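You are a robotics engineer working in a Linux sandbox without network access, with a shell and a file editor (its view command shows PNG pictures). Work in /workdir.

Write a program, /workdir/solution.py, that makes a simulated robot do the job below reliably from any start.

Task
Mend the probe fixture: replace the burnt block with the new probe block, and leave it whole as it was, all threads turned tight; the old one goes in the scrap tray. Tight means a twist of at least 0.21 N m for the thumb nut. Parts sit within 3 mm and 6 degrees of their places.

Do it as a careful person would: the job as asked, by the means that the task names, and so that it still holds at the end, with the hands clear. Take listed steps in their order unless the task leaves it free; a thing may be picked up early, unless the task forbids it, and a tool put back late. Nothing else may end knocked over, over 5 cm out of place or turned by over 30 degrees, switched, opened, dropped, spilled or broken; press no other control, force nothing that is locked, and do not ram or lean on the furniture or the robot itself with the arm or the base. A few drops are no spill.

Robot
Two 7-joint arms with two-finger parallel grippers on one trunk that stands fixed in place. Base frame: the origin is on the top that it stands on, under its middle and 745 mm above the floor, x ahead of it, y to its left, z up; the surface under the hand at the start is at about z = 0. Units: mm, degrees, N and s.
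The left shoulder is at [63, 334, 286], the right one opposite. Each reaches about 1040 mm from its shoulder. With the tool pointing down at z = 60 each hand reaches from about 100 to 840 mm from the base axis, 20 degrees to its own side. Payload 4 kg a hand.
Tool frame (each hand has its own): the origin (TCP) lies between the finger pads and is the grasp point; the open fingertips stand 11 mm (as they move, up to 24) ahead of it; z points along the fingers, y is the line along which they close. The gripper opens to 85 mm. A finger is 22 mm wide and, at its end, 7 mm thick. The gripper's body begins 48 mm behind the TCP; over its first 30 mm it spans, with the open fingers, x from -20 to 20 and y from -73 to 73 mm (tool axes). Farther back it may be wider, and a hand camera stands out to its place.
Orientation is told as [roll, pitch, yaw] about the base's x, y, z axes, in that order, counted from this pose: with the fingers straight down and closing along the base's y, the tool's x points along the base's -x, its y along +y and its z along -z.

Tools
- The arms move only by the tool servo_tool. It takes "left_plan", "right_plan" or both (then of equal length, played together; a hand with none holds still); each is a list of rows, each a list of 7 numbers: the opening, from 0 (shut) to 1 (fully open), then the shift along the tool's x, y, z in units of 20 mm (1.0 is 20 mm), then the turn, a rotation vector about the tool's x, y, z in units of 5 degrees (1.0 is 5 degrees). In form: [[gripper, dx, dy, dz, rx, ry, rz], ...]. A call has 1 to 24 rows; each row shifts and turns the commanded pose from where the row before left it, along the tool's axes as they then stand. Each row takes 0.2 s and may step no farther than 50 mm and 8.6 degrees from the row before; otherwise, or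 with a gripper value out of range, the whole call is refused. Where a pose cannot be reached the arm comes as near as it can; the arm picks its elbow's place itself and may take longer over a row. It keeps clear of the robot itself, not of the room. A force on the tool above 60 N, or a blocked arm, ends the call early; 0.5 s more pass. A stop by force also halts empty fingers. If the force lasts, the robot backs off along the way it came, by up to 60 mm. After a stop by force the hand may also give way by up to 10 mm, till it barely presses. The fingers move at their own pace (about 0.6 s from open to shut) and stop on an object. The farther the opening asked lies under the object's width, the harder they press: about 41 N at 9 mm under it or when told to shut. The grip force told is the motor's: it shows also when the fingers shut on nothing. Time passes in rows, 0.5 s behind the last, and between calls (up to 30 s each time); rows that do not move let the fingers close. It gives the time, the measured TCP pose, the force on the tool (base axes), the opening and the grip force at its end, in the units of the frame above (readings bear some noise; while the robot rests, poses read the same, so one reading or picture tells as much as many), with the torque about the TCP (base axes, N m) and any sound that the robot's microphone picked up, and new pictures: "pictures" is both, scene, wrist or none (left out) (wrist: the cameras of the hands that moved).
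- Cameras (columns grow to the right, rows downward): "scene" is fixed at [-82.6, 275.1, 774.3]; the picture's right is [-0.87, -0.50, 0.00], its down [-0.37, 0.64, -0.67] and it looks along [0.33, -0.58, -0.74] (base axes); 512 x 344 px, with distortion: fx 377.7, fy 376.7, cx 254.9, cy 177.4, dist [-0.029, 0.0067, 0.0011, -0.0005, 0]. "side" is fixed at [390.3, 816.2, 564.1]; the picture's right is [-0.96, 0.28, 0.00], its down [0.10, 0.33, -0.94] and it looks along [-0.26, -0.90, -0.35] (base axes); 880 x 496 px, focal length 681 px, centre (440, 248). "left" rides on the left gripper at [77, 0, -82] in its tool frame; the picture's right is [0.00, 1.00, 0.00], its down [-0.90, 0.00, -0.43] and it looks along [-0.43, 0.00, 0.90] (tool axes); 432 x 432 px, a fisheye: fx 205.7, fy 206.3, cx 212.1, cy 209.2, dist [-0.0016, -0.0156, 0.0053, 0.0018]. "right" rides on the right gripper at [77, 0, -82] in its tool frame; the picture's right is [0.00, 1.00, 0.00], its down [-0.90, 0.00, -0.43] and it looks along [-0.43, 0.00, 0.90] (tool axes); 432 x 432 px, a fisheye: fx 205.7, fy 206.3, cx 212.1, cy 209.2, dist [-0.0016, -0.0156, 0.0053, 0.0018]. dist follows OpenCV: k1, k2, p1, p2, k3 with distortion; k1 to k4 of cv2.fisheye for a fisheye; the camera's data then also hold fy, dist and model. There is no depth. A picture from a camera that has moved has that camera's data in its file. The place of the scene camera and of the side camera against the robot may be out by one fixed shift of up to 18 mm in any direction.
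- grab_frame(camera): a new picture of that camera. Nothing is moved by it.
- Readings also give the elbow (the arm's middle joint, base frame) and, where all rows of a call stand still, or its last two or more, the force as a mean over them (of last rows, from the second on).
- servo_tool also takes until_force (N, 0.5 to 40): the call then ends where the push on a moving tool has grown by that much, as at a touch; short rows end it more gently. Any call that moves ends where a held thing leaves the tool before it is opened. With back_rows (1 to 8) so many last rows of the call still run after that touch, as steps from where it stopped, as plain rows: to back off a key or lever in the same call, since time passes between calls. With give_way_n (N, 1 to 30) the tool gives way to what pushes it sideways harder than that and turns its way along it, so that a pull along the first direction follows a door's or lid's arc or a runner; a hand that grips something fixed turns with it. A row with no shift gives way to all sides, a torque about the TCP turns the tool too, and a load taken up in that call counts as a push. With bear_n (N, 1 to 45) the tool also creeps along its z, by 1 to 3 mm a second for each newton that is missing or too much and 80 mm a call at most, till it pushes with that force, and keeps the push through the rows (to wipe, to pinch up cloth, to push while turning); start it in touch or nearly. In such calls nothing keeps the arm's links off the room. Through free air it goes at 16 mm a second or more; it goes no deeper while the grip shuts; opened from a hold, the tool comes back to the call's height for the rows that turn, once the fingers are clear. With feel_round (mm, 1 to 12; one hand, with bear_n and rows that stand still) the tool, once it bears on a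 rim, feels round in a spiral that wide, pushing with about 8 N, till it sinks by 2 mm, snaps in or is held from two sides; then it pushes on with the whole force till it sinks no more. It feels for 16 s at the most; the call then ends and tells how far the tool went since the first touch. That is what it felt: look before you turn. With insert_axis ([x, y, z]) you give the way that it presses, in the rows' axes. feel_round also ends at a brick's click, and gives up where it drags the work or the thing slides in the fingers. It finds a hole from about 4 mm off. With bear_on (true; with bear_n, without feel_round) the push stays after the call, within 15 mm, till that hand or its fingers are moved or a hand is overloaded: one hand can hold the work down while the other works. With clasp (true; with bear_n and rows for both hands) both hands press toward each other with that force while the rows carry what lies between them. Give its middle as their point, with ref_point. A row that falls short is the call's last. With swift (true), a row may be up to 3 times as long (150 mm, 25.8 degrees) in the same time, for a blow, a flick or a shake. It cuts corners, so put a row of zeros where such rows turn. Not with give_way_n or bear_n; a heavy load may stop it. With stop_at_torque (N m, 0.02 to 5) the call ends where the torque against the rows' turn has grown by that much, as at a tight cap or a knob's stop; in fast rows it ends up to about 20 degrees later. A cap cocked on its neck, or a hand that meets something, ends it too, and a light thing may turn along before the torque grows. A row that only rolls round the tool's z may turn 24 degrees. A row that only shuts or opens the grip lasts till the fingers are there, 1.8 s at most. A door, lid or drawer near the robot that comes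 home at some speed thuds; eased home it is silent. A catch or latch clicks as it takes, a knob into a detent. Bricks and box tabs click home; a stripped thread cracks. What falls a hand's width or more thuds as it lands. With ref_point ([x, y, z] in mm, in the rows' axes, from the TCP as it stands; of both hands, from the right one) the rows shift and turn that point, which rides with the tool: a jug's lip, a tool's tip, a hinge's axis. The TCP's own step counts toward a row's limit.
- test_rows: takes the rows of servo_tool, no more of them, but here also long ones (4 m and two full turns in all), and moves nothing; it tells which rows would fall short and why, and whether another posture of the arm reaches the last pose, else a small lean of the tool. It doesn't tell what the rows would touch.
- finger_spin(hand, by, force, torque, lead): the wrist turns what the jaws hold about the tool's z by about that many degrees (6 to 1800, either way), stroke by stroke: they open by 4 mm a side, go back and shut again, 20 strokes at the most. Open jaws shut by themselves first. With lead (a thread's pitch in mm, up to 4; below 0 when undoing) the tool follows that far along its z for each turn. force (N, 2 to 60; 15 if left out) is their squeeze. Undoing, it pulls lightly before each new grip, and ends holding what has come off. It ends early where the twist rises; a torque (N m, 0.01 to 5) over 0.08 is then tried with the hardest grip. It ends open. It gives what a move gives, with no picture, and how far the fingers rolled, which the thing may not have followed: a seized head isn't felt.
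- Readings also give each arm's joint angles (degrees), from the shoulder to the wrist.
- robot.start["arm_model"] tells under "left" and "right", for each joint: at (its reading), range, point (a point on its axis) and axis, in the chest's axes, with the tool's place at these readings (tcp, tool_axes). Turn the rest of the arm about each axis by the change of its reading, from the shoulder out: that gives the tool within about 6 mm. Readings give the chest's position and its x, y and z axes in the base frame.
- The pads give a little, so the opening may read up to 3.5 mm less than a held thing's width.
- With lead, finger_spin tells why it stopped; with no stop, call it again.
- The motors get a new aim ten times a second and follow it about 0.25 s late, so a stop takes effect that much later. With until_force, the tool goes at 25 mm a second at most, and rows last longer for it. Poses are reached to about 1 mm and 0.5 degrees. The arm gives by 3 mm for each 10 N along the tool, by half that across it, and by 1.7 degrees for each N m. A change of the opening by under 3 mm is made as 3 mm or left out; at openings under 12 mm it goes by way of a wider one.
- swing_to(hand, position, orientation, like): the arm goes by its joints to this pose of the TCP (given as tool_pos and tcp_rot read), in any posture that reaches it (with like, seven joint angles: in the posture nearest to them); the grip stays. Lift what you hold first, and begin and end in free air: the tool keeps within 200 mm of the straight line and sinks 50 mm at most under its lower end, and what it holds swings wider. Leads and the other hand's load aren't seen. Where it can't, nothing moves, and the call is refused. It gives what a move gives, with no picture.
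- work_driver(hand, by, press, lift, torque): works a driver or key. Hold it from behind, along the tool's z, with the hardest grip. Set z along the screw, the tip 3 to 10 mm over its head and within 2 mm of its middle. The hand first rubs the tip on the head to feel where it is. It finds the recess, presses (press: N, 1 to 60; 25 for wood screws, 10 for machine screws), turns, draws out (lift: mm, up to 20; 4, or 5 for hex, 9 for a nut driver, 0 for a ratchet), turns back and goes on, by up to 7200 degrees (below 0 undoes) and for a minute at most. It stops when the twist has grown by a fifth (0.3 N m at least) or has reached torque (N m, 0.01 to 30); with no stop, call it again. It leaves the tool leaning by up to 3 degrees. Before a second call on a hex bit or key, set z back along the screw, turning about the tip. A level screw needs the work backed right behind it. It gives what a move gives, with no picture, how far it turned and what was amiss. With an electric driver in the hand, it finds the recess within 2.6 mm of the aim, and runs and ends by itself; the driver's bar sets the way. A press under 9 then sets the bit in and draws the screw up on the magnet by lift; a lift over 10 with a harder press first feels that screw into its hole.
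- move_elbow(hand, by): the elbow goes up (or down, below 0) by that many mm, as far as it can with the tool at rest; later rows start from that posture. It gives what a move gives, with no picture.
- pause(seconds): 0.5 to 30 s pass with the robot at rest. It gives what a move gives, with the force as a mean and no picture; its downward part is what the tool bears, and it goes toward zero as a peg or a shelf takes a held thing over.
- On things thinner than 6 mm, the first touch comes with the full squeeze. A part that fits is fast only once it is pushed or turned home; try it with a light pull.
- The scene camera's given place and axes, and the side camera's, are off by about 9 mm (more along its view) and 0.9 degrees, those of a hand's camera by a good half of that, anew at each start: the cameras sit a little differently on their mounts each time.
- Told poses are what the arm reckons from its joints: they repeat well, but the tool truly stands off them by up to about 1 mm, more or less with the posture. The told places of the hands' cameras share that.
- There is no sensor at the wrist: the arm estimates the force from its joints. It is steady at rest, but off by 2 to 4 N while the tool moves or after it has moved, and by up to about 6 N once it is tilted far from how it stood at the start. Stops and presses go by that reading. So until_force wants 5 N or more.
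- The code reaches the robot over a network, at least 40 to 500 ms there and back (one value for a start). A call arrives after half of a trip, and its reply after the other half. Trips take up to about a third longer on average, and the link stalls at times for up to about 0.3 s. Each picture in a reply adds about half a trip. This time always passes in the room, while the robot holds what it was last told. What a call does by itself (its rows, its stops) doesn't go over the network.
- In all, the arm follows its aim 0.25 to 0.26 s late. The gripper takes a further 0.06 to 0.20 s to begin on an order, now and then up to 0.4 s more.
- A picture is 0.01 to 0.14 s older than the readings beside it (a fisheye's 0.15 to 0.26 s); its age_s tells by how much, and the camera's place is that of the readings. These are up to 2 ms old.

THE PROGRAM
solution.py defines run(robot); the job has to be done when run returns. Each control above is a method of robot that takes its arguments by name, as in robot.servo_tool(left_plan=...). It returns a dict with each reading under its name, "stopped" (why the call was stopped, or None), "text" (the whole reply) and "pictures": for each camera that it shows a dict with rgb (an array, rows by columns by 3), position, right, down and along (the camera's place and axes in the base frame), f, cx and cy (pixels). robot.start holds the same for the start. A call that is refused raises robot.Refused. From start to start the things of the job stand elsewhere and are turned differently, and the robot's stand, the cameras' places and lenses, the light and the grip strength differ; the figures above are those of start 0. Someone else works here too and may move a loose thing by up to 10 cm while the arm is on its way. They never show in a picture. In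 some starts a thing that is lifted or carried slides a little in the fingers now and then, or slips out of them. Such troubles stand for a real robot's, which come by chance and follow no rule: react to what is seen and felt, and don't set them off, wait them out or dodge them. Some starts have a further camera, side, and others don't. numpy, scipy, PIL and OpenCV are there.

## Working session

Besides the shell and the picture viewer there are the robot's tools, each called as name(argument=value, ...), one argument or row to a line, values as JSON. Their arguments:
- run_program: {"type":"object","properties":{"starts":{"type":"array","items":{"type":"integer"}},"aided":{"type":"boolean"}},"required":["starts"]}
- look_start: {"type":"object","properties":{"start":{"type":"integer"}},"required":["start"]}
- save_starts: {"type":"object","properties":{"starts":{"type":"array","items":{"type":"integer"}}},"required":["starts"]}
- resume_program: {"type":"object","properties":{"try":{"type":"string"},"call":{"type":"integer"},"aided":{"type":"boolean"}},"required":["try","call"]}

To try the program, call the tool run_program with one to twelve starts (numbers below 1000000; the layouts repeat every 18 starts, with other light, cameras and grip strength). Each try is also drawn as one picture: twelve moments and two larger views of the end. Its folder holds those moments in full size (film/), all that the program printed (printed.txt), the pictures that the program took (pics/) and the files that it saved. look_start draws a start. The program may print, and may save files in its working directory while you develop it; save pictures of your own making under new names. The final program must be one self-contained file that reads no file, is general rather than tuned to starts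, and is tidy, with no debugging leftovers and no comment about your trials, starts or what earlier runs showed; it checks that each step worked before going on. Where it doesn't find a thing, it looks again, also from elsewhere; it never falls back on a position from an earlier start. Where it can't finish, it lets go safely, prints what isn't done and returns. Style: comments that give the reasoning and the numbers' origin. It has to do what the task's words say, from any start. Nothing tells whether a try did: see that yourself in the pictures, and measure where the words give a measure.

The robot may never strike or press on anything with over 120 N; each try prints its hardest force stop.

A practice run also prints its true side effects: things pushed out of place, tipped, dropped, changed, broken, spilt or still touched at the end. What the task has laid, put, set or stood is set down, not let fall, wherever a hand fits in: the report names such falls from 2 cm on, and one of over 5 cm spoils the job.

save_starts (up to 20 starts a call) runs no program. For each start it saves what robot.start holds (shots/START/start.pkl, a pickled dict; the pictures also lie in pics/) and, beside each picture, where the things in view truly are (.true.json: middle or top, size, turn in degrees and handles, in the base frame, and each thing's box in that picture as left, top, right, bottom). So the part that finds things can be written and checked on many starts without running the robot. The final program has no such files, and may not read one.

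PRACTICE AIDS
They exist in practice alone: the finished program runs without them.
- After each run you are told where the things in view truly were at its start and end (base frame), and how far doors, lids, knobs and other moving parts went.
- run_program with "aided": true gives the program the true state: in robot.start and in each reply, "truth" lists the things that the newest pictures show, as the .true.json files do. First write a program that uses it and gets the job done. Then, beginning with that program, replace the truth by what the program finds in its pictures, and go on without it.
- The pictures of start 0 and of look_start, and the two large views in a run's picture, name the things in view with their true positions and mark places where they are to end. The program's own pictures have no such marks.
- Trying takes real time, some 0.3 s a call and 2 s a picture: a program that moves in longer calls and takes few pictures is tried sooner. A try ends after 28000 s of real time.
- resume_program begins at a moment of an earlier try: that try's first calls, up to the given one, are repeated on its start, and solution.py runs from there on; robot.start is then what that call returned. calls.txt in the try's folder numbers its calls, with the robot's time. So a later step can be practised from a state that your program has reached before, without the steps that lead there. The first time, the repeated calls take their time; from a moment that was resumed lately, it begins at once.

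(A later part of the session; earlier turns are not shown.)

```bash
cd /workdir; cat src/p5_arm.py
```

```text
# ---------------------------------------------------------------------------------------------
# Moving an arm.

UPPER_ARM, FOREARM, WRIST = 420.8, 314.4, 309.5  # from the arm model; the last is wrist to TCP
FULL_OPENING = 85.0
CAMERA = np.array([77.0, 0.0, -82.0])  # in tool axes


class Trouble(Exception):
    """A step did not work out. It may be tried again."""


class Link:
    """Calls the robot's controls and keeps the newest readings."""

    def __init__(self, robot):
        self.robot, self.readings = robot, dict(robot.start)

    def __call__(self, control, **arguments):
        try:
            reply = getattr(self.robot, control)(**arguments)
        except self.robot.Refused as refusal:
            raise Trouble(f"{control} was refused: {refusal}") from None
        self.readings.update(reply)
        return reply


def between(start, keys, step, angle):
    """Poses along the way through the keys, at most a step and an angle apart."""
    poses = []
    for key in keys:
        distance, rotation = start.gap(key)
        count = max(1, int(np.ceil(max(distance / step, rotation / angle))))
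        poses += [start.toward(key, i / count) for i in range(1, count + 1)]
        start = key
    return poses


class Arm:
    def __init__(self, link, name):
        self.link, self.name, self.side = link, name, 1 if name == "left" else -1
        self.shoulder = np.add(link.readings["chest position"], link.readings["arm_model"][name]["point"][1])
        self.mount = np.zeros(6)  # the camera's true place against its told one
        self.calibrated = False
        self.casts = []           # the mat's colour in each of its pictures
        self.aim = self.pose      # the commanded pose, from which rows count
        self.opening = FULL_OPENING
        self.parked = False
        self.wall = np.inf        # how far the wall on its side is from the shoulder

    def reading(self, key):
        return self.link.readings[f"{self.name}_{key}"]

    @property
    def pose(self):
        return Pose(self.reading("tool_pos"), Rotation.from_euler("xyz", self.reading("tcp_rot"), degrees=True).as_matrix() @ DOWN)

    @property
    def width(self):
        return self.reading("grip_width")

    def wrist(self, pose):
        return pose.p - WRIST * pose.R[..., 2] - self.shoulder

    def stretch(self, places):
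        """0 for a place on the bench in the middle of an upright hand's reach, 1 at its inner or outer limit."""
        return np.abs(norm(places[..., :2] - self.shoulder[:2]) - 480) / 210

    def twist(self, pose):
        """About the last joint's angle: zero with the camera pointing away from the shoulder."""
        return wrap(pose.yaw - bearing(self.wrist(pose)))

    def heading(self, pose):
        """The tool's yaw, counted so that a turn between two never takes the last joint through its stop."""
        return bearing(self.wrist(pose)) + self.twist(pose)

    def elbow_room(self, pose):
        """How far the elbow, 60 in radius, stays from the wall. As the tool rolls it swings up to 60 degrees aside."""
        length = np.clip(norm(self.wrist(pose)), 200, 730)
        x, y, z = np.moveaxis(self.wrist(pose), -1, 0) / length
        along = (UPPER_ARM ** 2 - FOREARM ** 2 + length ** 2) / (2 * length)
        aside = np.sqrt(UPPER_ARM ** 2 - along ** 2) * (0.87 * np.abs(x) - 0.5 * self.side * y * z) / np.hypot(x, y)
        return self.wall - 60 - self.side * y * along - aside

    def berth(self, pose):
        """How far the hand is from where the robot stops it for its own body, or the elbow from the wall.

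        With its camera the hand is about a circle 22 off its axis, whose middle test_rows keeps 130
        from an arm's base, 95 from an upper arm and 78 from the mast's foot.
        """
        middle, z = (pose.p + 22 * pose.R[..., 0] - 100 * pose.R[..., 2])[..., :2], pose.p[..., 2]
        to_arm = norm(np.abs(middle) - np.abs(self.shoulder[:2])) - np.where(z < 250, 130, 95)
        return np.min([to_arm, norm(middle) - np.where(z < 100, 78, 0), self.elbow_room(pose)], 0)

    def in_range(self, pose):
        """The elbow's range lets the wrist be 254 to 722 from the shoulder; it is kept from behind the mast.

        The last joint ends at 175 degrees, of which 25 are left for the elbow's swing.
        """
        wrist = self.wrist(pose)
        return (np.abs(norm(wrist) - 488) <= 234) & (wrist[..., 0] > -100) & (np.abs(self.twist(pose)) <= 150)

    def strain(self, pose):
        """Small where the arm is at ease, infinite where it can't be. The berth is an estimate, so 8 less may be tried."""
        stretch, twist, berth = (norm(self.wrist(pose)) - 488) / 234, self.twist(pose) / 150, self.berth(pose)
        strain = 3 * stretch ** 8 + 2 * twist ** 4 + np.maximum(3 - berth, 0) / 6
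        return np.where((berth > -8) & self.in_range(pose), strain, np.inf)[()]

    def arc(self, start, goal):
        """Keys of the straight way from pose to pose, a quarter turn apart at most."""
        heading = self.heading(start)
        if abs(self.twist(start)) > 155:  # near the stop, the forearm tells on which side of it the joint is
            forearm = bearing(self.shoulder + self.wrist(start) - self.reading("elbow"))
            heading = forearm + wrap(start.yaw - forearm)
        yaw = self.heading(goal) - heading
        count = int(abs(yaw) / 90) + 1
        return [start.toward(goal.spun(-yaw), i / count).spun(yaw * i / count) for i in range(1, count + 1)]

    def rows(self, poses):
        steps = [a.inverse() @ b for a, b in zip([self.aim, *poses], poses)]
        return [[self.opening / FULL_OPENING, *(step.p / 20).tolist(), *(turn_of(step.R) / 5).tolist()] for step in steps]

    def still(self, count=1):
        return [[self.opening / FULL_OPENING, 0, 0, 0, 0, 0, 0]] * count

    def obstacle(self, keys):
        """Asks the robot: the index of the first of these poses that it can't get to, or None."""
        moves = [i for i, before in enumerate([self.aim, *keys[:-1]]) if max(before.gap(keys[i])) > 0.1]
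        text = self.link("test_rows", **{f"{self.name}_plan": self.rows([keys[i] for i in moves])})["text"] if moves else ""
        short = re.search(r"row (\d+)", text)
        return moves[int(short[1]) - 1] if short else None

    def play(self, rows, **options):
        """Runs rows and gives the reason if they were stopped."""
        self.parked = False
        for batch in (rows[i:i + 24] for i in range(0, len(rows), 24)):
            stopped = self.link("servo_tool", **{f"{self.name}_plan": batch}, **options)["stopped"]
            for row in batch:
                self.aim = self.aim.nudged(np.multiply(row[1:], [20, 20, 20, 5, 5, 5]))
            distance, angle = self.aim.gap(self.pose)
            if stopped or distance > 12 or angle > 4:  # the robot then commands the pose that it reached
                self.aim = self.pose
                return stopped or "the arm fell short"
        return None

    def follow(self, keys, step=45):
        """Goes through free air, in rows at least a tenth under the robot's limit of 50 mm and 8.6 degrees.

        The commanded pose isn't told, and half a degree of error in it makes 4 mm over a long way.
        So its estimate is drawn toward the pose reached, and a miss is made up for.
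        """
        for way in (keys, keys[-1:], keys[-1:]):
            poses = between(self.aim, way, step, 7.8) + way[-1:]
            while poses:
                count = 24 if self.elbow_gap() > 140 else 6  # the elbow may move by 20 a row
                if stopped := self.play(self.rows(poses[:count])):
                    raise Trouble(stopped)
                if poses := poses[count:]:
                    self.raise_elbow()
            self.aim = self.aim.toward(self.pose, 0.25)
            if self.pose.gap(keys[-1])[0] < 2:
                return
            self.aim = Pose(self.pose.p, self.aim.R)
        raise Trouble("the arm fell short")

    def elbow_gap(self):
        """How far the elbow, 60 in radius, is from the wall or over the leaflet's ridge."""
        _, y, z = self.reading("elbow")
        return min(self.wall - self.side * (y - self.shoulder[1]), z - 265) - 60

    def raise_elbow(self):
        """The elbow swings aside and down as the tool rolls to and fro."""
        if (gap := self.elbow_gap()) < 100:
            self.link("move_elbow", hand=self.name, by=175 - gap)

    def feel_to(self, goal, force, via=()):
        """Moves slowly to a pose. True if a touch of this force ended it sooner."""
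        stopped = self.play(self.rows(between(self.aim, [*via, goal], 4, 8)), until_force=force)
        if stopped and "as much as was asked" not in stopped:
            raise Trouble(stopped)
        return bool(stopped)

    def press(self, along=(), **options):
        """Bears down with 8 N, as deep as that takes the tool, on the spot or along these poses."""
        self.play(self.rows(along) or self.still(4), bear_n=8, **options)
        self.aim = self.pose
        self.feel_to(self.aim.moved(-3 * UP), 5)  # after a stop at a touch the commanded pose is known again

    def grip(self, opening):
        self.opening = float(np.clip(opening, 0, FULL_OPENING))
        self.play(self.still(2))

    def roll(self, angle, rise=0.0, step=23.5):
        """Rows that turn a downward tool anticlockwise as seen from above, and raise it."""
        count = max(1, int(np.ceil(abs(angle) / step)))
        return [[self.opening / FULL_OPENING, 0, 0, -rise / count / 20, 0, 0, -angle / count / 5]] * count

    def look(self):
        return View(self.link("grab_frame", camera=self.name)["pictures"][self.name], self)

    def park(self):
        """Leans the upper arm back by 18 degrees and holds the hand high and to the side.

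        That lets the other hand work right next to this arm's base. The forearm swings out as
        far as keeps the hand, 100 in radius, 70 from the wall.
        """
        swing = np.degrees(np.arcsin(np.clip((self.wall - 170) / FOREARM, 0, 0.65)))
        elbow = self.shoulder + turn([0, -18, 0]) @ (UPPER_ARM * UP)
        wrist = elbow + turn([0, 0, self.side * swing]) @ turn([0, -20, 0]) @ [FOREARM, 0, 0]
        reply = self.link("swing_to", hand=self.name, position=(wrist - WRIST * UP).tolist(),
                          orientation=[0.0, 0.0, float(wrap(self.side * swing + 180))],
                          like=[0.0, -18.0, float(swing), 88.0, 0.0, 110.0, 0.0])
        self.aim, self.parked = self.pose, True
        if reply["stopped"]:
            raise Trouble(reply["stopped"])


class Roadmap:
    """Ways from one pose to another through a coarse grid of poses. Low and short ones come first."""

    def __init__(self, arm, room, heights, load, start, goal):
        self.arm, self.room, self.heights, self.load = arm, room, heights, load
        ends, low = (start, goal), min(start.p[2], goal.p[2])
        nodes = [end.moved(rise * UP) for rise in (0, 20, 45, 80, 130, 200) for end in ends]
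        columns = len(nodes)
        ys, twists = [end.p[1] for end in ends], [arm.twist(end) for end in ends]
        grid = itertools.product(range(110, 351, 60), np.arange(min(ys) - 140, max(ys) + 141, 70))
        for place in [*np.linspace(start.p[:2], goal.p[:2], 5), *grid]:
            for end, twist in zip(ends * 2, [*twists, np.mean(twists) - 45, np.mean(twists) + 45]):
                pose = Pose([*place, low], end.R).spun(bearing(place - arm.shoulder[:2]) + twist - end.yaw)
                lowest = low + max(10 - room.clearance(heights, load, pose), 0)
                # 135 clears the fixture with a part in the hand, and 345 the leaflet.
                nodes += [pose.at_height(z) for z in sorted({lowest, max(lowest, 135), max(lowest, 345)})]
        self.berth = min(4, arm.berth(start), arm.berth(goal)) - 1
        usable = self.reachable(Pose.stack(nodes))
        self.nodes = [node for i, node in enumerate(nodes) if usable[i] or i < columns]
        nodes = Pose.stack(self.nodes)
        length, headings = norm(nodes.p[:, None] - nodes.p), arm.heading(nodes)
        height = (nodes.p[:, None, 2] + nodes.p[:, 2]) / 2 - low
        self.cost = 40 + length * (1 + height / 300) + 0.7 * np.abs(headings[:, None] - headings)
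        if len(load) > 1:  # a part is best carried low and over bare mat, where a fall does least harm
            space = ndimage.distance_transform_edt(heights[1] == 0) * room.CELL
            risk = np.clip(1 - space / (norm(load[1][:, :2]).max() + 20), 0, 1)
            under = [room.read(risk, share * nodes.p[:, None] + (1 - share) * nodes.p) for share in (0.1, 0.3, 0.5, 0.7, 0.9)]
            self.cost += length * (height / 40 + 3 * np.mean(under, 0))
        length[:columns, :columns] = 0
        self.cost[length > 300] = np.inf
        self.to_goal = csgraph.dijkstra(self.cost, indices=1)
        self.clear = {(0, i) for i in range(2, columns, 2)}  # straight up is clear from wherever the hand is

    def reachable(self, poses):
        return self.arm.in_range(poses) & (self.arm.berth(poses) > self.berth)

    def passable(self, i, j):
        keys = [self.nodes[i], *self.arm.arc(self.nodes[i], self.nodes[j])]
        for a, b in zip(keys, keys[1:]):
            count = int(max(np.divide(a.gap(b), (10, 6)))) + 1
            way = a.toward(b, np.arange(1, count + 1) / count)
            if not self.reachable(way).all() or self.room.clearance(self.heights, self.load, way).min() < 5:
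                return False
        return True

    def search(self):
        """The legs of a way as pairs of nodes, or None. It is A*, checking a leg only when it is needed."""
        spent, came_from = {0: 0.0}, {}
        for _ in range(1500):
            done = list(spent)
            total = np.array(list(spent.values()))[:, None] + self.cost[done] + 1.3 * self.to_goal
            total[:, done] = np.inf
            row, j = np.unravel_index(np.argmin(total), total.shape)
            i = done[row]
            if total[row, j] == np.inf:
                break
            if (i, j) in self.clear or self.passable(i, j):
                self.clear.add((i, j))
                spent[j], came_from[j] = spent[i] + self.cost[i, j], i
            else:
                self.cost[i, j] = np.inf
            if 1 in spent:
                legs = [(came_from[1], 1)]
                while legs[0][0] != 0:
                    legs.insert(0, (came_from[legs[0][0]], legs[0][0]))
                return legs
        return None

    def way(self, before=(), then=()):
        """Keys of a way that the robot confirms, also with the keys before it and those after it; or None."""
        for _ in range(8):
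            legs = self.search()
            if legs is None:
                break
            arcs = [self.arm.arc(self.nodes[i], self.nodes[j]) for i, j in legs]
            # The arm lags and would cut a corner, so it rests there for a row.
            keys, owners = zip(*[(key, leg) for leg, arc in zip(legs, arcs) for key in [*arc, arc[-1]]][:-1])
            short = self.arm.obstacle([*before, *keys, *then])
            if short is None:
                return list(keys)
            if not 0 <= short - len(before) < len(keys):
                break
            i, j = owners[short - len(before)]
            self.cost[i if j == 1 else slice(None), j] = np.inf
        return None
```

```bash
cd /workdir; cat src/p6_bench.py
```

```text
# ---------------------------------------------------------------------------------------------
# What is on the bench, how to get a hand somewhere, and how to find things.

class Bench:
    def __init__(self, robot):
        self.link = Link(robot)
        self.arms = [Arm(self.link, "left"), Arm(self.link, "right")]
        self.room = Room([arm.shoulder for arm in self.arms])
        self.fixture = self.active = None
        self.base_views = []  # pictures of the fixture that serve to calibrate the cameras
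        self.nuts = [Thing("thumb nut", NUT, "fixture") for _ in range(2)]
        self.nuts[0].stud, self.nuts[1].stud = -STUD_X, STUD_X
        self.plate = Thing("guide plate", PLATE, "fixture")
        self.burnt = Thing("burnt block", BLOCK, "tray")
        self.fresh = Thing("probe block", BLOCK, "fixture")
        self.tray = Thing("scrap tray", TRAY)
        self.things = [*self.nuts, self.plate, self.burnt, self.fresh, self.tray]

    def seat(self, thing):
        return self.fixture @ Pose([thing.stud, 0, SEAT[thing.shape]])

    def bodies(self, but=None):
        """Shape and pose of all that is known to stand on the bench."""
        bodies = [(thing.shape, thing.pose) for thing in self.things if thing is not but and thing.place not in (None, "hand")]
        if self.fixture:
            bodies += [(BASE, self.fixture), (PEDESTAL, self.fixture)]
            bodies += [(STUD, self.fixture @ Pose([x, 0, 0])) for x in (-STUD_X, STUD_X)]
        return bodies

    @property
    def held(self):
        return next((thing for thing in self.things if thing.place == "hand"), None)

    def load(self, arm):
        if self.held and arm is self.active:
            return load_of(self.held.shape, self.held.grip)
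        return [hand_points(round(arm.opening))]

    # -- Getting about

    def above(self, pose, load, heights, least=12):
        """The pose raised till the load is 10 above the height maps."""
        return pose.moved(max(least, 10 - self.room.clearance(heights, load, pose)) * UP)

    def route(self, arm, goal, then=()):
        """Keys of a way to a pose from which the arm can go on through the others, or None."""
        arm.raise_elbow()
        return Roadmap(arm, self.room, self.room.heights(self.bodies()), self.load(arm), arm.aim, goal).way(then=then)

    def lookout(self, arm):
        """A pose higher than anything on the bench, before the arm's own shoulder but well off the wall."""
        return hand_down(290, arm.side * min(300, arm.wall + 60), 370, 0)

    def retire(self, arm):
        keys = self.route(arm, self.lookout(arm))
        if keys is None:
            raise Trouble(f"the {arm.name} arm finds no way back")
        arm.follow(keys)

    def use(self, arm):
        """Only one arm works at a time; the other is parked."""
        for other in self.arms:
            if other is not arm and not other.parked:
                self.retire(other)
                other.park()
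        self.active = arm

    def move_fixture(self, pose):
        """Corrects the fixture's pose, and with it that of the parts on it."""
        for thing in self.things:
            if thing.place in ("fixture", "stud"):
                thing.pose = pose @ self.fixture.inverse() @ thing.pose
        self.fixture = pose

    # -- Looking

    def take_in(self, views):
        for view in views:
            self.room.take_in(view, self.bodies())
        for arm in self.arms:
            arm.wall = arm.side * (self.room.walls[arm.side > 0] - arm.shoulder[1])

    def look(self, arm):
        view = arm.look()
        if self.held:
            view.clear &= ~view.cover((view.tool @ self.held.grip.inverse())(self.held.shape.hull), 4)
        return view

    def watch(self, arm, point, distance, count=1, slant=0):
        """Pictures of a point from about this distance and slant, each from another side, as far as the hand gets there."""
        offsets = range(-210, 211, 70)
        poses = [hand_down(point[0] + x, point[1] + y, z, yaw) for x in offsets for y in offsets
                 for z in distance - np.array([130, 85, 40]) for yaw in range(0, 360, 30)]
        stack = Pose.stack(poses)
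        x, y, z = (np.einsum("nij,ni->nj", stack.R, point - stack.p) - CAMERA).T
        # The camera sees well from 35 degrees toward the fingers to 20 away from them.
        cost = (((np.degrees(np.arctan2(x, z)) + 10) / 25) ** 2 + (np.degrees(np.arctan2(y, z)) / 35) ** 2
                + (np.maximum(slant - np.degrees(np.arctan2(np.hypot(x, y), z)), 0) / 8) ** 2
                + ((norm(np.c_[x, y, z]) - distance) / 70) ** 2 + arm.strain(stack))
        heights, views = self.room.heights(self.bodies()), []
        for _ in range(count + 4):
            order = np.argsort(cost + np.abs(arm.twist(stack) - arm.twist(arm.aim)) / 400)
            best = next((i for i in order[cost[order] < 7] if self.room.clearance(heights, self.load(arm), poses[i]) > 12), None)
            if best is None or len(views) == count:
                break
            keys = self.route(arm, poses[best])
            alike = np.exp(-(wrap(stack.yaw - poses[best].yaw) / 50) ** 2)
            cost += 5 * alike * (1 if keys else norm(stack.p - poses[best].p) < 100)
            if keys:
                with contextlib.suppress(Trouble):  # a picture from short of the place serves as well
                    arm.follow(keys)
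                views.append(self.look(arm))
        return views

    def calibrate(self, arm):
        """Measures the arm's camera against the fixture, once."""
        if not arm.calibrated:
            known = any(other.calibrated for other in self.arms)
            self.base_views += self.watch(arm, self.fixture.p, 230, 3 if known else 4)
            views = [view for view in self.base_views if view.arm is arm]
            fixture, agree = calibrate(views, self.fixture, 0.1 if known else 30) if views else (None, 0)
            debug("calibrated", arm.name, len(views), round(agree, 2), np.round(arm.mount, 1), fixture and np.round(fixture.p, 1))
            if len(views) < 3 - known or agree < 0.55:
                raise Trouble("the fixture can't be measured well enough")
            self.move_fixture(fixture)
            arm.calibrated = True

    def spot(self, thing, view, centre, radius):
        """How sure the picture shows the thing on the mat near a centre, and its pose; None if it doesn't."""
        guesses = match(view, thing.shape, 0, centre, radius, view.covers(self.bodies(but=thing)), count=3)
        fits = [(score, *measure(view, thing.shape, guess)) for score, guess in guesses if score > 0.3]
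        return max([(score + agree, pose) for score, pose, agree in fits if agree > 0.45], key=first, default=None)

    def note(self, thing, pose, place):
        """Records a pose, turned as near to the one before as the thing's symmetry allows."""
        if thing.pose is not None and thing.shape not in ON_EDGE:
            turned = wrap(thing.pose.yaw - pose.yaw)
            pose = pose @ flat(0, 0, 0, turned if thing.shape.disc else turned - wrap(turned, 180))
        thing.pose, thing.place = pose, place

    def find(self, thing, views):
        """Looks all over the mat in these pictures. True if the thing is in one of them."""
        sights = [self.spot(thing, view, view.camera.p, min(1.6 * view.camera.p[2], 600)) for view in views]
        if any(sights):
            self.note(thing, max(filter(None, sights), key=first)[1], "mat")
        return any(sights)

    def mat_at(self, thing, view):
        """For those points of the thing that the picture should show, whether it shows mat instead."""
        pixels = view.project(thing.pose(thing.shape.inner))
        seen = view.sample(~view.covers(self.bodies(but=thing)), pixels) > 0.9
        return view.sample(view.classes["green"] & ~view.classes["yellow"], pixels[seen]) > 0.5

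    def review(self, view):
        """Keeps track of things that someone has moved, which is by 100 mm at most."""
        for thing in self.things:
            if thing.place == "mat" and norm(thing.pose.p - view.camera.p) < 450:
                mat = self.mat_at(thing, view)
                if len(mat) > 0.4 * len(thing.shape.inner) and mat.mean() > 0.15:
                    sight = self.spot(thing, view, thing.pose.p, 140)
                    if sight and norm(sight[1].p - thing.pose.p) > 4:
                        debug("review", thing.name, np.round(thing.pose.p), np.round(sight[1].p))
                        self.note(thing, sight[1], "mat")
        self.take_in([view])

    def remeasure(self, thing, view):
        """Measures a loose thing from close by. False if it isn't where and as it was."""
        shape, before, astray = thing.shape, thing.pose, thing.place == "astray"
        pose, agree = fit_pose([view], shape, before, [2, 2, 1, 1, 1, 2]) if astray else measure(view, shape, before)
        debug("remeasure", thing.name, round(agree, 2), np.round(before.gap(pose), 1))
        if shape.disc and not astray:
            flipped = NUT_OVER if shape is NUT else NUT
            other = measure(view, flipped, before)
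            debug("flipped", round(other[1], 2))
            if other[1] > max(agree + 0.2, 0.75):
                thing.shape, (pose, agree) = flipped, other
        if agree > 0.6:
            self.note(thing, pose, thing.place)
        elif astray and self.mat_at(thing, view).sum() < len(shape.inner) / 2:  # its edges don't show against a pale part
            return True
        elif not astray and (sight := self.spot(thing, view, before.p, 140)):
            self.note(thing, sight[1], "mat")
        else:
            thing.place = None
            return False
        distance, angle = before.gap(thing.pose)
        return distance < 14 and angle < 8 and thing.shape is shape

    def remeasure_fixture(self, view):
        """The arm errs by up to 1 mm with its posture, so the base is measured anew from each."""
        pose, agree = measure(view, BASE, self.fixture, (3, 2))
        debug("fixture", round(agree, 2), np.round(self.fixture.gap(pose), 1))
        if agree > 0.5 and norm(pose.p - self.fixture.p) < 4:
            self.move_fixture(pose)

    # -- Finding a part that has fallen

    def evidence(self, thing, view):
        """1 where a picture has the thing's colour, less for glare and -1 for the rest; 0 where that tells nothing."""
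        others, colour = self.bodies(but=thing), thing.shape.colour
        own = view.classes[colour] if thing in self.nuts else ndimage.binary_fill_holes(view.classes[colour])
        alike = view.covers([body for body in others if body[0].colour == colour], 4)
        if thing is self.plate:  # the leaflet and the arms are as white as it is
            alike |= own & ~self.room.read(self.room.in_sight(view.camera.p), view.ground())
        evidence = np.where(own, 1, np.float32(-1))
        if thing in self.nuts:  # glare may bleach a nut's top, but leaves some yellow within 12 pixels
            glare = view.bleached & ~own & (ndimage.distance_transform_edt(~own | alike) < 12)
            evidence[glare & ~view.covers([body for body in others if body[0] in SEAT], 4)] = 0.7
        return evidence * ~alike

    def strangers(self, thing, view):
        """Middles of the patches of about the thing's colour and size that are neither print nor a known thing."""
        cells, middles = self.room.cells + 15 * UP, []
        evidence, in_sight = view.sample(self.evidence(thing, view), view.project(cells)), self.room.in_sight(view.camera.p)
        for patches in (evidence > 0.8, evidence > 0):  # without and with glare
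            labels, count = ndimage.label(ndimage.binary_dilation(patches))
            whole, seen = (np.bincount(labels[part], minlength=count + 1) * self.room.CELL ** 2 / np.prod(thing.shape.size[:2])
                           for part in (patches, patches & in_sight))
            middles += [cells[patches & in_sight & (labels == i)].mean(0) for i in np.flatnonzero((seen > 0.2) & (whole < 4))]
        return middles

    def is_burnt(self, view, pose):
        """The scorch leaves a block's middle a third as bright as its ends, and grey; a shadow leaves it cream."""
        middle, ends = (0.01 + np.median([view.sample(view.rgb[..., i], view.project(pose([[x, y, BLOCK.height] for x in xs for y in ys])))
                                   for i in (1, 2)], 1) for xs, ys in (((-20, -10, 0, 10, 20), (-11, 11)), ((-52, -45, 45, 52), (-15, 15))))
        return middle[0] / ends[0] - 1.5 * np.log(middle[1] / middle[0] / 0.78) < 0.5

    def examine_nut(self, nut, views, centre):
        """How a nut lies near a centre, or None. Its outline gives its axis; its edges tell which way up it is."""
        pose, filled, own, around = locate(views, [self.evidence(nut, view) for view in views], NUT_OVER, centre)
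        debug("locate", np.round(pose.p, 1), round(pose.tilt), round(filled, 2), round(own, 2), round(around, 2))
        head = pose @ Pose(NUT_OVER.height / 2 * UP, turn([180 * (pose.tilt > 90), 0, 0]))
        fits = []
        for shape, R in itertools.product((NUT, NUT_OVER), (np.eye(3), head.R)):
            guess = Pose(head.p, R) @ Pose((NUT_OVER.height / 2 - shape.height) * UP)
            fits.append((*fit_pose(views, shape, guess, [4, 4, 4, 8, 8, 0])[::-1], shape))
        debug("fitted", [(round(agree, 2), round(fitted.p[2]), round(fitted.tilt)) for agree, fitted, _ in fits])
        agree, fitted, shape = max(fits, key=first)
        if agree > 0.75 and fitted.tilt < 50 and filled > 0.3:
            nut.shape = shape
            return fitted
        if filled < 0.4 or own < 0.3 or around > 0.2:  # it may be something white, or a corner of something larger
            return None
        if head.tilt > 60:
            nut.shape = NUT_RIM
            return flat(*head.p[:2], max(head.p[2] - NUT_RIM.height / 2, 0), bearing(pose.R[:, 2]))
        nut.shape = NUT  # on a pale part its edges don't show; which way up it is will be seen on the mat
        return head @ Pose((NUT_OVER.height / 2 - NUT.height) * UP)

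    def examine_box(self, thing, views, centre):
        """How a block or the plate lies near a centre, or None. Its outline gives its pose but for which face is up."""
        shape = thing.upright
        pose, filled, own, around = locate(views, [self.evidence(thing, view) for view in views], shape, centre)
        debug("locate", thing.name, np.round(pose.p, 1), round(pose.yaw), round(pose.tilt), round(filled, 2), round(own, 2), round(around, 2))
        if filled < 0.2 or own < 0.6 or around > 0.3:
            return None
        faces = [pose, pose.nudged([0, 0, shape.height, 180, 0, 0])]
        pose = max(faces, key=lambda face: roughness(views, face) if shape is BLOCK else -face.tilt)
        debug("faces", [(round(face.tilt), round(roughness(views, face), 3)) for face in faces])
        if pose.tilt > 157:  # on its pins a block stands level, or tips by 45 degrees onto an edge
            thing.shape = BLOCK_OVER
            return pose.nudged([0, 0, shape.reach, 180, 0, 0])
        if abs(pose.R[2, 1]) > 0.65 or pose.tilt > 90:
            thing.shape = ON_SIDE[shape]
            return pose.nudged([0, 0, 0, 0, 0, 180 * (pose.R[2, 1] > 0)]).nudged([0, shape.half[1], shape.height / 2, 90, 0, 0])
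        fitted, agree = fit_pose(views, shape, pose, [4, 4, 4, 6, 3, 3])
        debug("fitted", np.round(fitted.p, 1), round(fitted.yaw), round(fitted.tilt, 1), round(agree, 2))
        pose = fitted if agree > 0.45 else pose
        burnt = shape is BLOCK and np.mean([self.is_burnt(view, pose) for view in views]) > 0.5
        return pose if burnt == (thing is self.burnt) else None

    def examine(self, thing, views, centre):
        """Works out from several sides how the thing lies near a centre. False if it isn't there."""
        pose = (self.examine_nut if thing in self.nuts else self.examine_box)(thing, views, centre)
        if pose is None or self.room.read(self.room.snug, pose.p) > 60:  # that is print on the leaflet or a carton
            return False
        self.note(thing, pose, "astray")
        if self.in_tray(thing.shape, pose):
            thing.place = "tray" if thing.home == "tray" else "astray"
        elif pose.tilt < (10 if thing.shape.disc else 3) and thing.shape not in ON_EDGE:
            off_seat, angle = self.seat(thing).gap(pose)
            if pose.p[2] < 4:
                self.note(thing, flat(*pose.p[:2], 0, pose.yaw), "mat")
            elif not thing.shape.disc and off_seat < 3.5 and abs(wrap(angle, 180)) < 3:
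                self.note(thing, self.seat(thing), "fixture")
        return True

    def in_tray(self, shape, pose):
        return pose.p[2] < TRAY.height / 2 and TRAY.outside(self.tray.pose.inverse()(pose(shape.hull))).max() < 0

    def search(self, thing):
        """Looks for a lost thing from above, first where it was and then all along the bench."""
        thing.place, examined = None, list(thing.decoys)
        thing.shape = thing.upright
        last = (thing.pose or self.fixture).p * [1, 1, 0]
        posts = [np.array([x, y, 0]) for x in (120, 300) for y in self.fixture.p[1] + np.arange(-450, 451, 180)]
        posts = [(last, 300)] + [(post, 380) for post in sorted([last, *posts], key=lambda post: norm(post - last))]
        for arm in [self.active] + [arm for arm in self.arms if arm is not self.active and not self.held]:
            self.use(arm)
            self.calibrate(arm)
            for view in itertools.chain.from_iterable(self.watch(arm, *post) for post in posts):
                if thing is self.tray or thing.pose is None:  # it can't have fallen
                    if self.find(thing, [view]):
                        return
                    continue
                self.review(view)
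                for centre in sorted(self.strangers(thing, view), key=lambda centre: norm(centre - last)):
                    if all(norm(centre - other) > 30 for other in examined):
                        views = self.watch(arm, centre, 240, 3, slant=28)
                        examined += [centre] * (len(views) == 3)
                        if views and self.examine(thing, views + [view] * (len(views) < 3), centre):
                            return
        raise Trouble(f"the {thing.name} is nowhere to be seen")

    def find_fixture(self, views):
        sights = []
        for view in views:
            score, guess = match(view, BASE, 0, view.camera.p, 600)[0]
            pose, agree = measure(view, BASE, guess)
            if score > 0.4 and agree > 0.5:
                sights.append((score + agree, pose, view))
        if sights:
            self.fixture = max(sights, key=first)[1]
        return [view for _, _, view in sights]

    def survey(self):
        """Finds the fixture, the new block and the tray, maps the bench and calibrates the cameras."""
        views = [View(self.link.readings["pictures"][arm.name], arm) for arm in self.arms
                 if arm.name in self.link.readings["pictures"]]
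        for arm in self.arms:
            # A hand may start lower than the leaflet's ridge, so it first rises as far as it can.
            out = norm(arm.wrist(arm.aim)[:2])
            top = np.sqrt(max(720 ** 2 - out ** 2, 0)) + arm.shoulder[2] - WRIST
            raised = arm.aim.at_height(max(arm.aim.p[2], min(top, 350)))
            arm.follow([raised, raised] + arm.arc(raised, self.lookout(arm)))
            views.append(arm.look())
        self.find_fixture(views[-2:])
        for arm, y in itertools.product(self.arms, (100, 450)):
            if self.fixture is None:
                arm.follow(arm.arc(arm.aim, hand_down(290, arm.side * y, 370, 0)))
                views.append(arm.look())
                self.find_fixture(views[-1:])
                arm.follow(arm.arc(arm.aim, self.lookout(arm)))
        if self.fixture is None:
            raise Trouble("the fixture is nowhere to be seen")
        self.take_in(views)

        # An arm next to the fixture can't fold far enough to stand on it; the other one begins.
        arm = min(self.arms, key=lambda arm: max(arm.stretch(self.seat(nut).p) for nut in self.nuts))
        self.use(arm)
        views = views[-2:] + self.watch(arm, self.fixture.p, 400)
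        self.base_views = self.find_fixture(views)
        for thing in (*self.nuts, self.plate, self.burnt):
            thing.pose, thing.place = self.seat(thing), "fixture"
        for thing in (self.fresh, self.tray):
            self.find(thing, views)
        self.take_in(views)
        self.calibrate(arm)
        for thing in (self.fresh, self.tray):
            if not self.find(thing, views + self.base_views[-4:]):
                self.search(thing)
        self.take_in(self.base_views)
```

```bash
cd /workdir; sed -n 1,330p src/p7_job.py
```

```text
# ---------------------------------------------------------------------------------------------
# The job.

TIP_GAP = 2.2    # the fingertips stay this far above a part's underside; the arm is true to 1 mm
NUT_GAP = 4.5    # at a nut they stay higher, as the probe pins stand 4 out of the plate
SPARE = 22.0     # the fingers open so much wider than a part, or half that where room is short
TOUCH = 9.0      # N; the force reading is off by up to 4
SNUG, TIGHT = 0.35, 0.42  # N m; the torque reading is off by up to 0.19, so 0.21 is surely reached
NEAR = 20.0      # the last so many mm to a grip run square to the part's top, however it leans
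CARRYING = 24    # mm a row; at 120 mm/s a part that slips out doesn't go far
LEAD = NUT_PITCH / 360


def pinch(shape, lean, gap=TIP_GAP):
    """The tool's pose, in a shape's frame, that holds it by its middle. A finger is 22 wide."""
    tip = fingertip(shape.size[1] - shape.disc)  # a nut is 1 mm less across its flats
    sin, cos = np.sin(np.radians(lean)), np.cos(np.radians(lean))
    return hand_down(0.7 * tip * sin, 0, max(gap, TIP_GAP + 11 * abs(sin)) + tip * cos, 0, lean)


class Job(Bench):

    # -- Planning

    def grips(self, thing, upright=False):
        """(cost, tool pose in the thing's frame). Leaning and gripping off the middle extend the reach."""
        shape = thing.shape
        # A block on its side is taken above its pins, which reach up to 26.
        gap = {NUT: NUT_GAP, NUT_RIM: 8, BLOCK_SIDE: 29, BLOCK_OVER: 16, PLATE_SIDE: 30}.get(shape, TIP_GAP)
        if shape in NUTS:
            leans, shifts = (0,) if upright else (0, 20, -20, 38, -40), (0,)
        else:
            leans, shifts = (0, 10, -10, 20, -20, 30, -30, -40)[:5 if shape in ON_EDGE else 8], (0, 15, -15, 30, -30, 45, -45)
        lifts = (0, 2.5, 5) if thing.place == "astray" and gap < 20 else (0,)  # a shallower grip, to clear what it lies on
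        for spin, lean, shift, lift in itertools.product(shape.symmetry, leans, shifts, lifts):
            yield abs(lean) / 12 + abs(shift) / 12 + lift / 2, flat(0, 0, lift, spin) @ pinch(shape, lean, gap).moved([shift, 0, 0])

    def targets(self, thing):
        """(cost, pose) of the ways in which a thing may be let go in its home."""
        if thing.home == "tray":  # a block has 19 to spare at each end and 34 at each side
            return [(abs(x) / 20 + abs(y) / 20, self.tray.pose @ flat(x, y, TRAY_FLOOR, spin))
                    for x in (0, 10, -10) for y in (0, 12, -12) for spin in (0, 180)]
        # The plate goes back the way round that it was, if that can be done.
        home = self.seat(thing).moved(NUT_TRAVEL * LEAD * UP * (thing.shape is NUT))
        return [(4.0 * bool(spin and thing is self.plate), home.spun(spin)) for spin in thing.shape.symmetry]

    def fits(self, points, heights, bodies):
        """Whether the points are all above a height map and these bodies, none of which is 120 high."""
        return (points[:, 2] >= self.room.read(heights, points)).all() and headroom(points[points[:, 2] < 120], bodies) >= 0

    def opening(self, thing, tool):
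        """How wide the fingers may open around the thing in this pose; 0 if the hand has no room there."""
        width, bodies = thing.shape.size[1], self.bodies(but=thing)
        tool = tool.moved(2 * UP * (thing.place == "hand"))  # a measured grip may be out by that much
        for spare, heights in ((SPARE, self.room.fixed), (SPARE / 2, self.room.fixed), (SPARE / 3, self.room.snug)):
            if self.fits(tool(np.vstack([hand_points(width), hand_points(width + spare)])), heights, bodies):
                return width + spare
        return 0

    def effort(self, arm, thing, tool):
        """The arm's strain in a pose and a cost for a tight spot; infinite if the hand can't stand there."""
        strain = arm.strain(tool)
        opening = strain < np.inf and self.opening(thing, tool)
        return strain + (thing.shape.size[1] + SPARE - opening) / 5 if opening else np.inf

    def ways_home(self, arm, thing, pose, limit):
        """The cheapest (cost, grip) by which an arm takes a thing from a pose straight home."""
        targets, ways = self.targets(thing), []
        for cost, grip in self.grips(thing, upright=True):
            if (strain := arm.strain(pose @ grip)) < np.inf:
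                strains = arm.strain(Pose.stack([target @ grip for _, target in targets])) + [last for last, _ in targets]
                ways += [(cost + strain + strains[i], cost + targets[i][0], grip, targets[i][1])
                         for i in np.argsort(strains)[:4] if strains[i] < np.inf]
        at_source, found = functools.cache(lambda grip: self.effort(arm, thing, pose @ grip)), {}
        for _, cost, grip, target in sorted(ways, key=first):
            if len(found) < limit and grip not in found and at_source(grip) < np.inf:
                if (effort := self.effort(arm, thing, target @ grip)) < np.inf:
                    found[grip] = cost + at_source(grip) + effort
        return [(cost, grip) for grip, cost in found.items()]

    def spots(self, thing, arms):
        """(cost, pose) of bare places within reach of these arms: near the fixture, with room around."""
        leeway = self.room.leeway(self.bodies(but=thing))
        middles = self.room.cells[::4, ::4].reshape(-1, 3)
        outward = middles - self.fixture.p
        cost = norm(outward) / 150 + np.maximum(130 - self.room.read(self.room.openness, middles), 0) / 40
        for arm in arms:
            cost += np.where(arm.stretch(middles) < 1, 2 * arm.stretch(middles) ** 4, np.inf)
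        if thing in self.nuts:  # one that slips rolls on the way it was carried, so that shall not be to the edge
            way = middles - self.seat(thing).p
            cost += norm(way) / 150 + np.maximum(-way[:, 0], 0) / 40
        for other in self.things:  # one shall not lie on the other's way to the fixture
            if other is not thing and other.place == "mat" and not (other.shape.disc and thing.shape.disc):
                way = other.pose.p - self.fixture.p
                apart = np.minimum(np.abs(wrap(bearing(outward) - bearing(way))), 90)
                cost += np.maximum(110 - np.minimum(norm(outward), norm(way)) * np.sin(np.radians(apart)), 0) / 110
        for stop in thing.stops:
            cost += 4 * (norm(middles - stop) < 70)
        middles, cost = middles[cost < np.inf], cost[cost < np.inf]
        half, options = thing.upright.half, []
        for yaw in [0] if thing.shape.disc else range(0, 180, 15):
            axis = flat(0, 0, 0, yaw)(np.linspace(-1, 1, 7)[:, None] * [half[0] - half[1], 0, 0])
            room = self.room.read(leeway, middles[:, None] + axis).min(1) - half[1]
            total = np.where(room > 12, cost + np.maximum(45 - room, 0) / 10, np.inf)
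            for _ in range(12 if thing.shape.disc else 3):
                if len(total) and total.min() < np.inf:
                    best = np.argmin(total)
                    options.append((total[best], flat(*middles[best], yaw)))
                    total[norm(middles - middles[best]) < 40] = np.inf
        return sorted(options, key=first)

    def stations(self, arm, thing):
        """(cost, pose) of places where this arm may set a thing down for an arm to take it home from."""
        options = []
        if thing.shape in (NUT_OVER, NUT_RIM):  # it is only carried to where it can be turned over
            return [(cost + 6 * (thing.shape is NUT_OVER and not self.flips(arm, thing, spot)), spot.spun(spin))
                    for cost, spot in self.spots(thing, [arm])[:12] for spin in thing.shape.symmetry]
        if thing.shape in ON_EDGE:  # a block tips off its side or its pins from 23 degrees on, so it is let go leaning by 35
            leaning = Pose([0, thing.shape.height / 3, 0], turn([35, 0, 0])) @ Pose([0, thing.shape.half[1], 0])
            return [(cost, spot.spun(spin) @ leaning) for cost, spot in self.spots(thing, [arm])[:20] for spin in (0, 180)]
        for taker in self.arms:
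            for cost, spot in self.spots(thing, {arm, taker})[:12]:
                for onward, _ in self.ways_home(taker, thing, spot, 1):
                    total = cost + onward + self.change(taker, arm) + 4 * (taker in thing.unfit)
                    options += [(total, spot.spun(spin)) for spin in thing.shape.symmetry]
        return options

    def flips(self, arm, nut, pose):
        """(cost, keys) of the ways to stand a nut that lies upside down in this pose on its rim.

        The hand grips it leaning by 44 degrees, which just keeps the camera off the mat, and rolls
        half a turn about its own axis. That turns the nut a quarter while the arm stays where it is.
        It leans aside, since in line with the forearm a roll would swing the elbow down.
        The keys are an upright hover, a leaning one, the grip, and the roll at the hover's height.
        """
        heights, load, ways = self.room.heights(self.bodies(but=nut)), [hand_points(40)], []
        for yaw, way in itertools.product(range(0, 360, 15), (1, -1)):
            low = flat(*pose.p, yaw) @ pinch(NUT_OVER, -44)
            upright, hover = hand_down(*low.p[:2], 70, yaw), low.moved(22 * UP)
            rolled = [hover.nudged([0, 0, 0, 0, 0, way * angle]) for angle in (90, 180)]
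            cost = arm.strain(upright) + arm.strain(low) + (arm.twist(low) - 100 * way) ** 2 / 1500
            if cost < 6:
                sweep = Pose.stack(between(upright, [hover, *rolled], 10, 11))
                ends = Pose.stack([low, rolled[1].at_height(low.p[2])])
                if self.room.clearance(heights, load, sweep).min() > 3 and self.room.clearance(heights, load, ends).min() > 0:
                    ways.append((cost, [upright, hover, low, hover, *rolled]))
        return ways

    def change(self, arm, before):
        """The cost of changing arms."""
        return 0 if arm is before else 1 if arm.calibrated else 1.5

    def carry(self, arm, thing, grip, options, before=()):
        """The best of these (cost, pose) options that the arm can carry the thing to, with the way to a hover over it.

        The way begins where the arm is, or at the end of the keys before it.
        """
        start, load, heights = (before or [arm.aim])[-1], load_of(thing.shape, grip), self.room.heights(self.bodies(but=thing))
        costs = [cost + self.effort(arm, thing, pose @ grip) + abs(arm.twist(pose @ grip) - arm.twist(start)) / 300
                 for cost, pose in options]
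        for index in [i for i in np.argsort(costs) if costs[i] < np.inf][:3 if before else 8]:
            pose = options[index][1]
            # Only from above its rim does the camera see all of the tray.
            hover = self.above(pose @ grip, load, heights, TRAY.height + 8 if self.in_tray(thing.shape, pose) else 12)
            if keys := Roadmap(arm, self.room, heights, load, start, hover).way(before, [pose @ grip]):
                return index, keys
        return None, None

    # -- Picking up

    def approach(self, thing, goal):
        """Chooses arm and grip, if possible one that serves the whole way, and hovers over the thing.

        Gives the grip, or None if no hand can take the thing anywhere.
        """
        choices, screwed = [], thing.place in ("fixture", "stud")
        for arm in self.arms:
            extra = self.change(arm, self.active) + 4 * (arm in thing.unfit)
            if goal != "mat" and thing.shape is thing.upright:
                choices += [(cost + extra, arm, grip, True) for cost, grip in self.ways_home(arm, thing, thing.pose, 8)]
            # Setting the thing down on the way is dear, but better than a poor grip.
            efforts = sorted(((cost + self.effort(arm, thing, thing.pose @ grip), grip)
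                              for cost, grip in self.grips(thing, upright=screwed)), key=first)
            detour = (3 if thing.home == "fixture" else 6) + 3 * len(thing.stops) + extra
            choices += [(cost + detour, arm, grip, False) for cost, grip in efforts[:8] if cost < np.inf]
        stations = functools.cache(lambda arm: self.stations(arm, thing))

        def rank(choice):  # a grip that has failed isn't the first to be tried again
            return choice[0] + 4 * sum(max(tool.gap(thing.pose @ choice[2])) < 12 for tool in thing.tried)

        for _, arm, grip, direct in sorted(choices, key=rank):
            self.use(arm)
            self.calibrate(arm)
            tool = thing.pose @ grip
            arm.opening = self.opening(thing, tool)
            near = thing.pose @ grip.moved(NEAR * UP)
            hover = self.above(near, self.load(arm), self.room.heights(self.bodies()), 0 if thing.shape in ON_EDGE else thing.shape.reach / 2)
            if keys := self.route(arm, hover, then=[near, tool]):
                lifted = self.above(tool, load_of(thing.shape, grip), self.room.heights(self.bodies(but=thing)))
                if self.carry(arm, thing, grip, self.targets(thing) if direct else stations(arm), [*keys, near, tool, lifted])[1]:
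                    thing.direct = direct
                    thing.tried.append(tool)
                    arm.follow(keys)
                    return grip
        return None

    def shoves(self, thing):
        """(cost, whether it is a push, the fingertips' place, their way) of the moves that may get a thing to lie better.

        A part on edge is pushed 5 under its top, so that it tips onto its underside; the fingers start
        at least 5 away. A flat one is drawn along by its top, which the pads hold better than the mat does.
        """
        shape, pose = thing.shape, thing.pose
        tips = {NUT_RIM: (0, 180), BLOCK_SIDE: (270,), BLOCK_OVER: (90, 270), PLATE_SIDE: (90, 270)}.get(shape, ())
        for x, yaw in itertools.product((0,) if thing in self.nuts else (-50, 50), range(0, 360, 45)):  # clear of a block's pins
            own, way = (turn([0, 0, angle])[:, 0] for angle in (yaw, yaw + pose.yaw))
            if yaw in tips:  # a nut that is tipped away from its collar lands upside down
                edge = pose([x, 0, shape.height] - own * shape.size / 2)
                yield -10 * (yaw != 180), True, edge - 19 * way - 5 * UP, (30 if shape is NUT_RIM else 45) * way
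            if shape is not NUT_RIM:
                yield from ((length / 70, False, pose([x, 0, shape.height]), length * way) for length in (30, 70))

    def shove(self, thing):
        """Moves a thing with the shut fingers, toward open mat if it can. False if no hand has room for that."""
        bodies, hull, options = self.bodies(but=thing), thing.pose(thing.shape.hull), []
        in_reach = np.min([arm.stretch(self.room.cells) for arm in self.arms], 0) < 0.9
        to_open = ndimage.distance_transform_edt(~in_reach | (self.room.leeway(bodies) < 55)) * self.room.CELL
        for cost, push, place, way in self.shoves(thing):
            blocked = headroom(np.vstack([hull + way / 2, hull + way]), bodies, -1) < -4
            cost += self.room.read(to_open, hull.mean(0) + way) / 10 + 5 * blocked
            for side, lean in itertools.product(range(0, 360, 90), (0, 25, -25)):
                # Leaning fingers touch with an edge, 11 from their middle.
                start = hand_down(*place, bearing(way) + side, lean).nudged([-11 * np.sign(lean), 0, -fingertip(0), 0, 0, 0])
                end = start.moved(way)
                strains = [arm.strain(start) + arm.strain(end) + self.change(arm, self.active) for arm in self.arms]
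                if min(strains) == np.inf or push and lean and side % 180 == 0:
                    continue
                if self.fits(np.vstack([pose(hand_points(0)) for pose in between(start, [start, end], 8, 1)]), self.room.snug, bodies):
                    options += [(cost + abs(lean) / 25 + strain, arm, push, start, end)
                                for strain, arm in zip(strains, self.arms) if strain < np.inf]
        for _, arm, push, start, end in sorted(options, key=first)[:16]:
            self.use(arm)
            self.calibrate(arm)
            arm.opening = 0
            if keys := self.route(arm, self.above(start, self.load(arm), self.room.heights(self.bodies())), then=[start, end]):
                break
        else:
            return False
        arm.follow(keys)
        thing.place = None
        if push and not arm.feel_to(start, TOUCH):
            arm.feel_to(end, TOUCH)
            arm.feel_to(arm.aim.toward(start, 0.2), TOUCH)
        elif not push and arm.feel_to(start.moved(-6 * UP), 6):
            arm.press(between(arm.aim, [arm.aim.moved(end.p - start.p)], 5, 5))
        self.rise(arm)
        return True

    def stand_up(self, nut):
        """Stands a nut that lies upside down on its rim, to be pushed over. False if no hand has room for that."""
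        ways = [(cost + self.change(arm, self.active), arm, keys) for arm in self.arms for cost, keys in self.flips(arm, nut, nut.pose)]
        for _, arm, keys in sorted(ways, key=first)[:10]:
            self.use(arm)
            self.calibrate(arm)
            arm.opening = NUT.size[1] + SPARE / 2
            if way := self.route(arm, keys[0], then=keys[1:]):
                break
        else:
            return False
        arm.follow(way)
        before = nut.pose.p
        if self.remeasure(nut, self.look(arm)):
            upright, hover, low, _, quarter, half = (key.moved(nut.pose.p - before) for key in keys)
            arm.follow([hover])
            if not arm.feel_to(low, TOUCH):
                arm.grip(NUT.size[1] - 12)
            if self.holds(arm, nut):
                nut.grip, nut.place, nut.direct = nut.pose.inverse() @ arm.pose, "hand", False
                arm.follow([hover, hover, quarter, half])
                arm.feel_to(half.at_height(low.p[2] - 4), TOUCH)
                arm.grip(NUT.size[1] + SPARE / 2)
                nut.place = None
                arm.follow([key.moved(12 * UP) for key in (half, half, quarter, hover)])
            nut.place = None
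            arm.follow([hover.moved(12 * UP), upright])
        return True

    def holds(self, arm, thing):
        """The pads give, so the opening reads up to 3.5 less than the thing's width. On its side a block's pins may add 14."""
        return -5.5 < arm.width - thing.shape.size[1] < 3 + 14 * (thing.shape is BLOCK_SIDE)

    def pick(self, thing, goal):
        if thing.shape is NUT_RIM and self.shove(thing) or thing.shape is NUT_OVER and thing.place == "mat" and self.stand_up(thing):
            return
        on_fixture = thing.place in ("fixture", "stud")
        grip = self.approach(thing, goal) if on_fixture or len(thing.tried) < 4 else None
        if grip is None:
            thing.tried = []
            if on_fixture or not self.shove(thing):
                if thing.place == "astray":
                    thing.place = None
                    if thing.pose.p[2] > 20:
                        thing.decoys.append(thing.pose.p)
                raise Trouble(f"no hand can get at the {thing.name}")
            return
        arm, view = self.active, self.look(self.active)
        if on_fixture:
            self.remeasure_fixture(view)
        elif not self.remeasure(thing, view):
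            print(f"The {thing.name} has been moved.")
            return
        self.review(view)
        near, tool = thing.pose @ grip.moved(NEAR * UP), thing.pose @ grip
        arm.follow([near.at_height(arm.aim.p[2])])
        if arm.feel_to(tool, TOUCH, via=[near]):
            if thing.place != "astray" or arm.pose.p[2] > tool.p[2] + 5:
                thing.place = thing.place if on_fixture else None
                raise Trouble(f"a finger met something on the way down to the {thing.name}")
            arm.follow([arm.aim.moved(1.5 * UP)])  # that is what it lies on; its height was only judged by eye
        if on_fixture and thing.shape is NUT:
            self.unscrew(arm, thing)
        else:
            if thing.place == "mat":
                pose, agree = measure(self.look(arm), thing.shape, thing.pose)
                debug("between", round(agree, 2), np.round(pose.gap(thing.pose), 1))
                if agree < 0.35 or norm(pose.p - thing.pose.p) > 5:
                    raise Trouble(f"the {thing.name} is no longer between the fingers")
            arm.grip(thing.shape.size[1] - 12)  # 9 under the width gives the hardest squeeze
```

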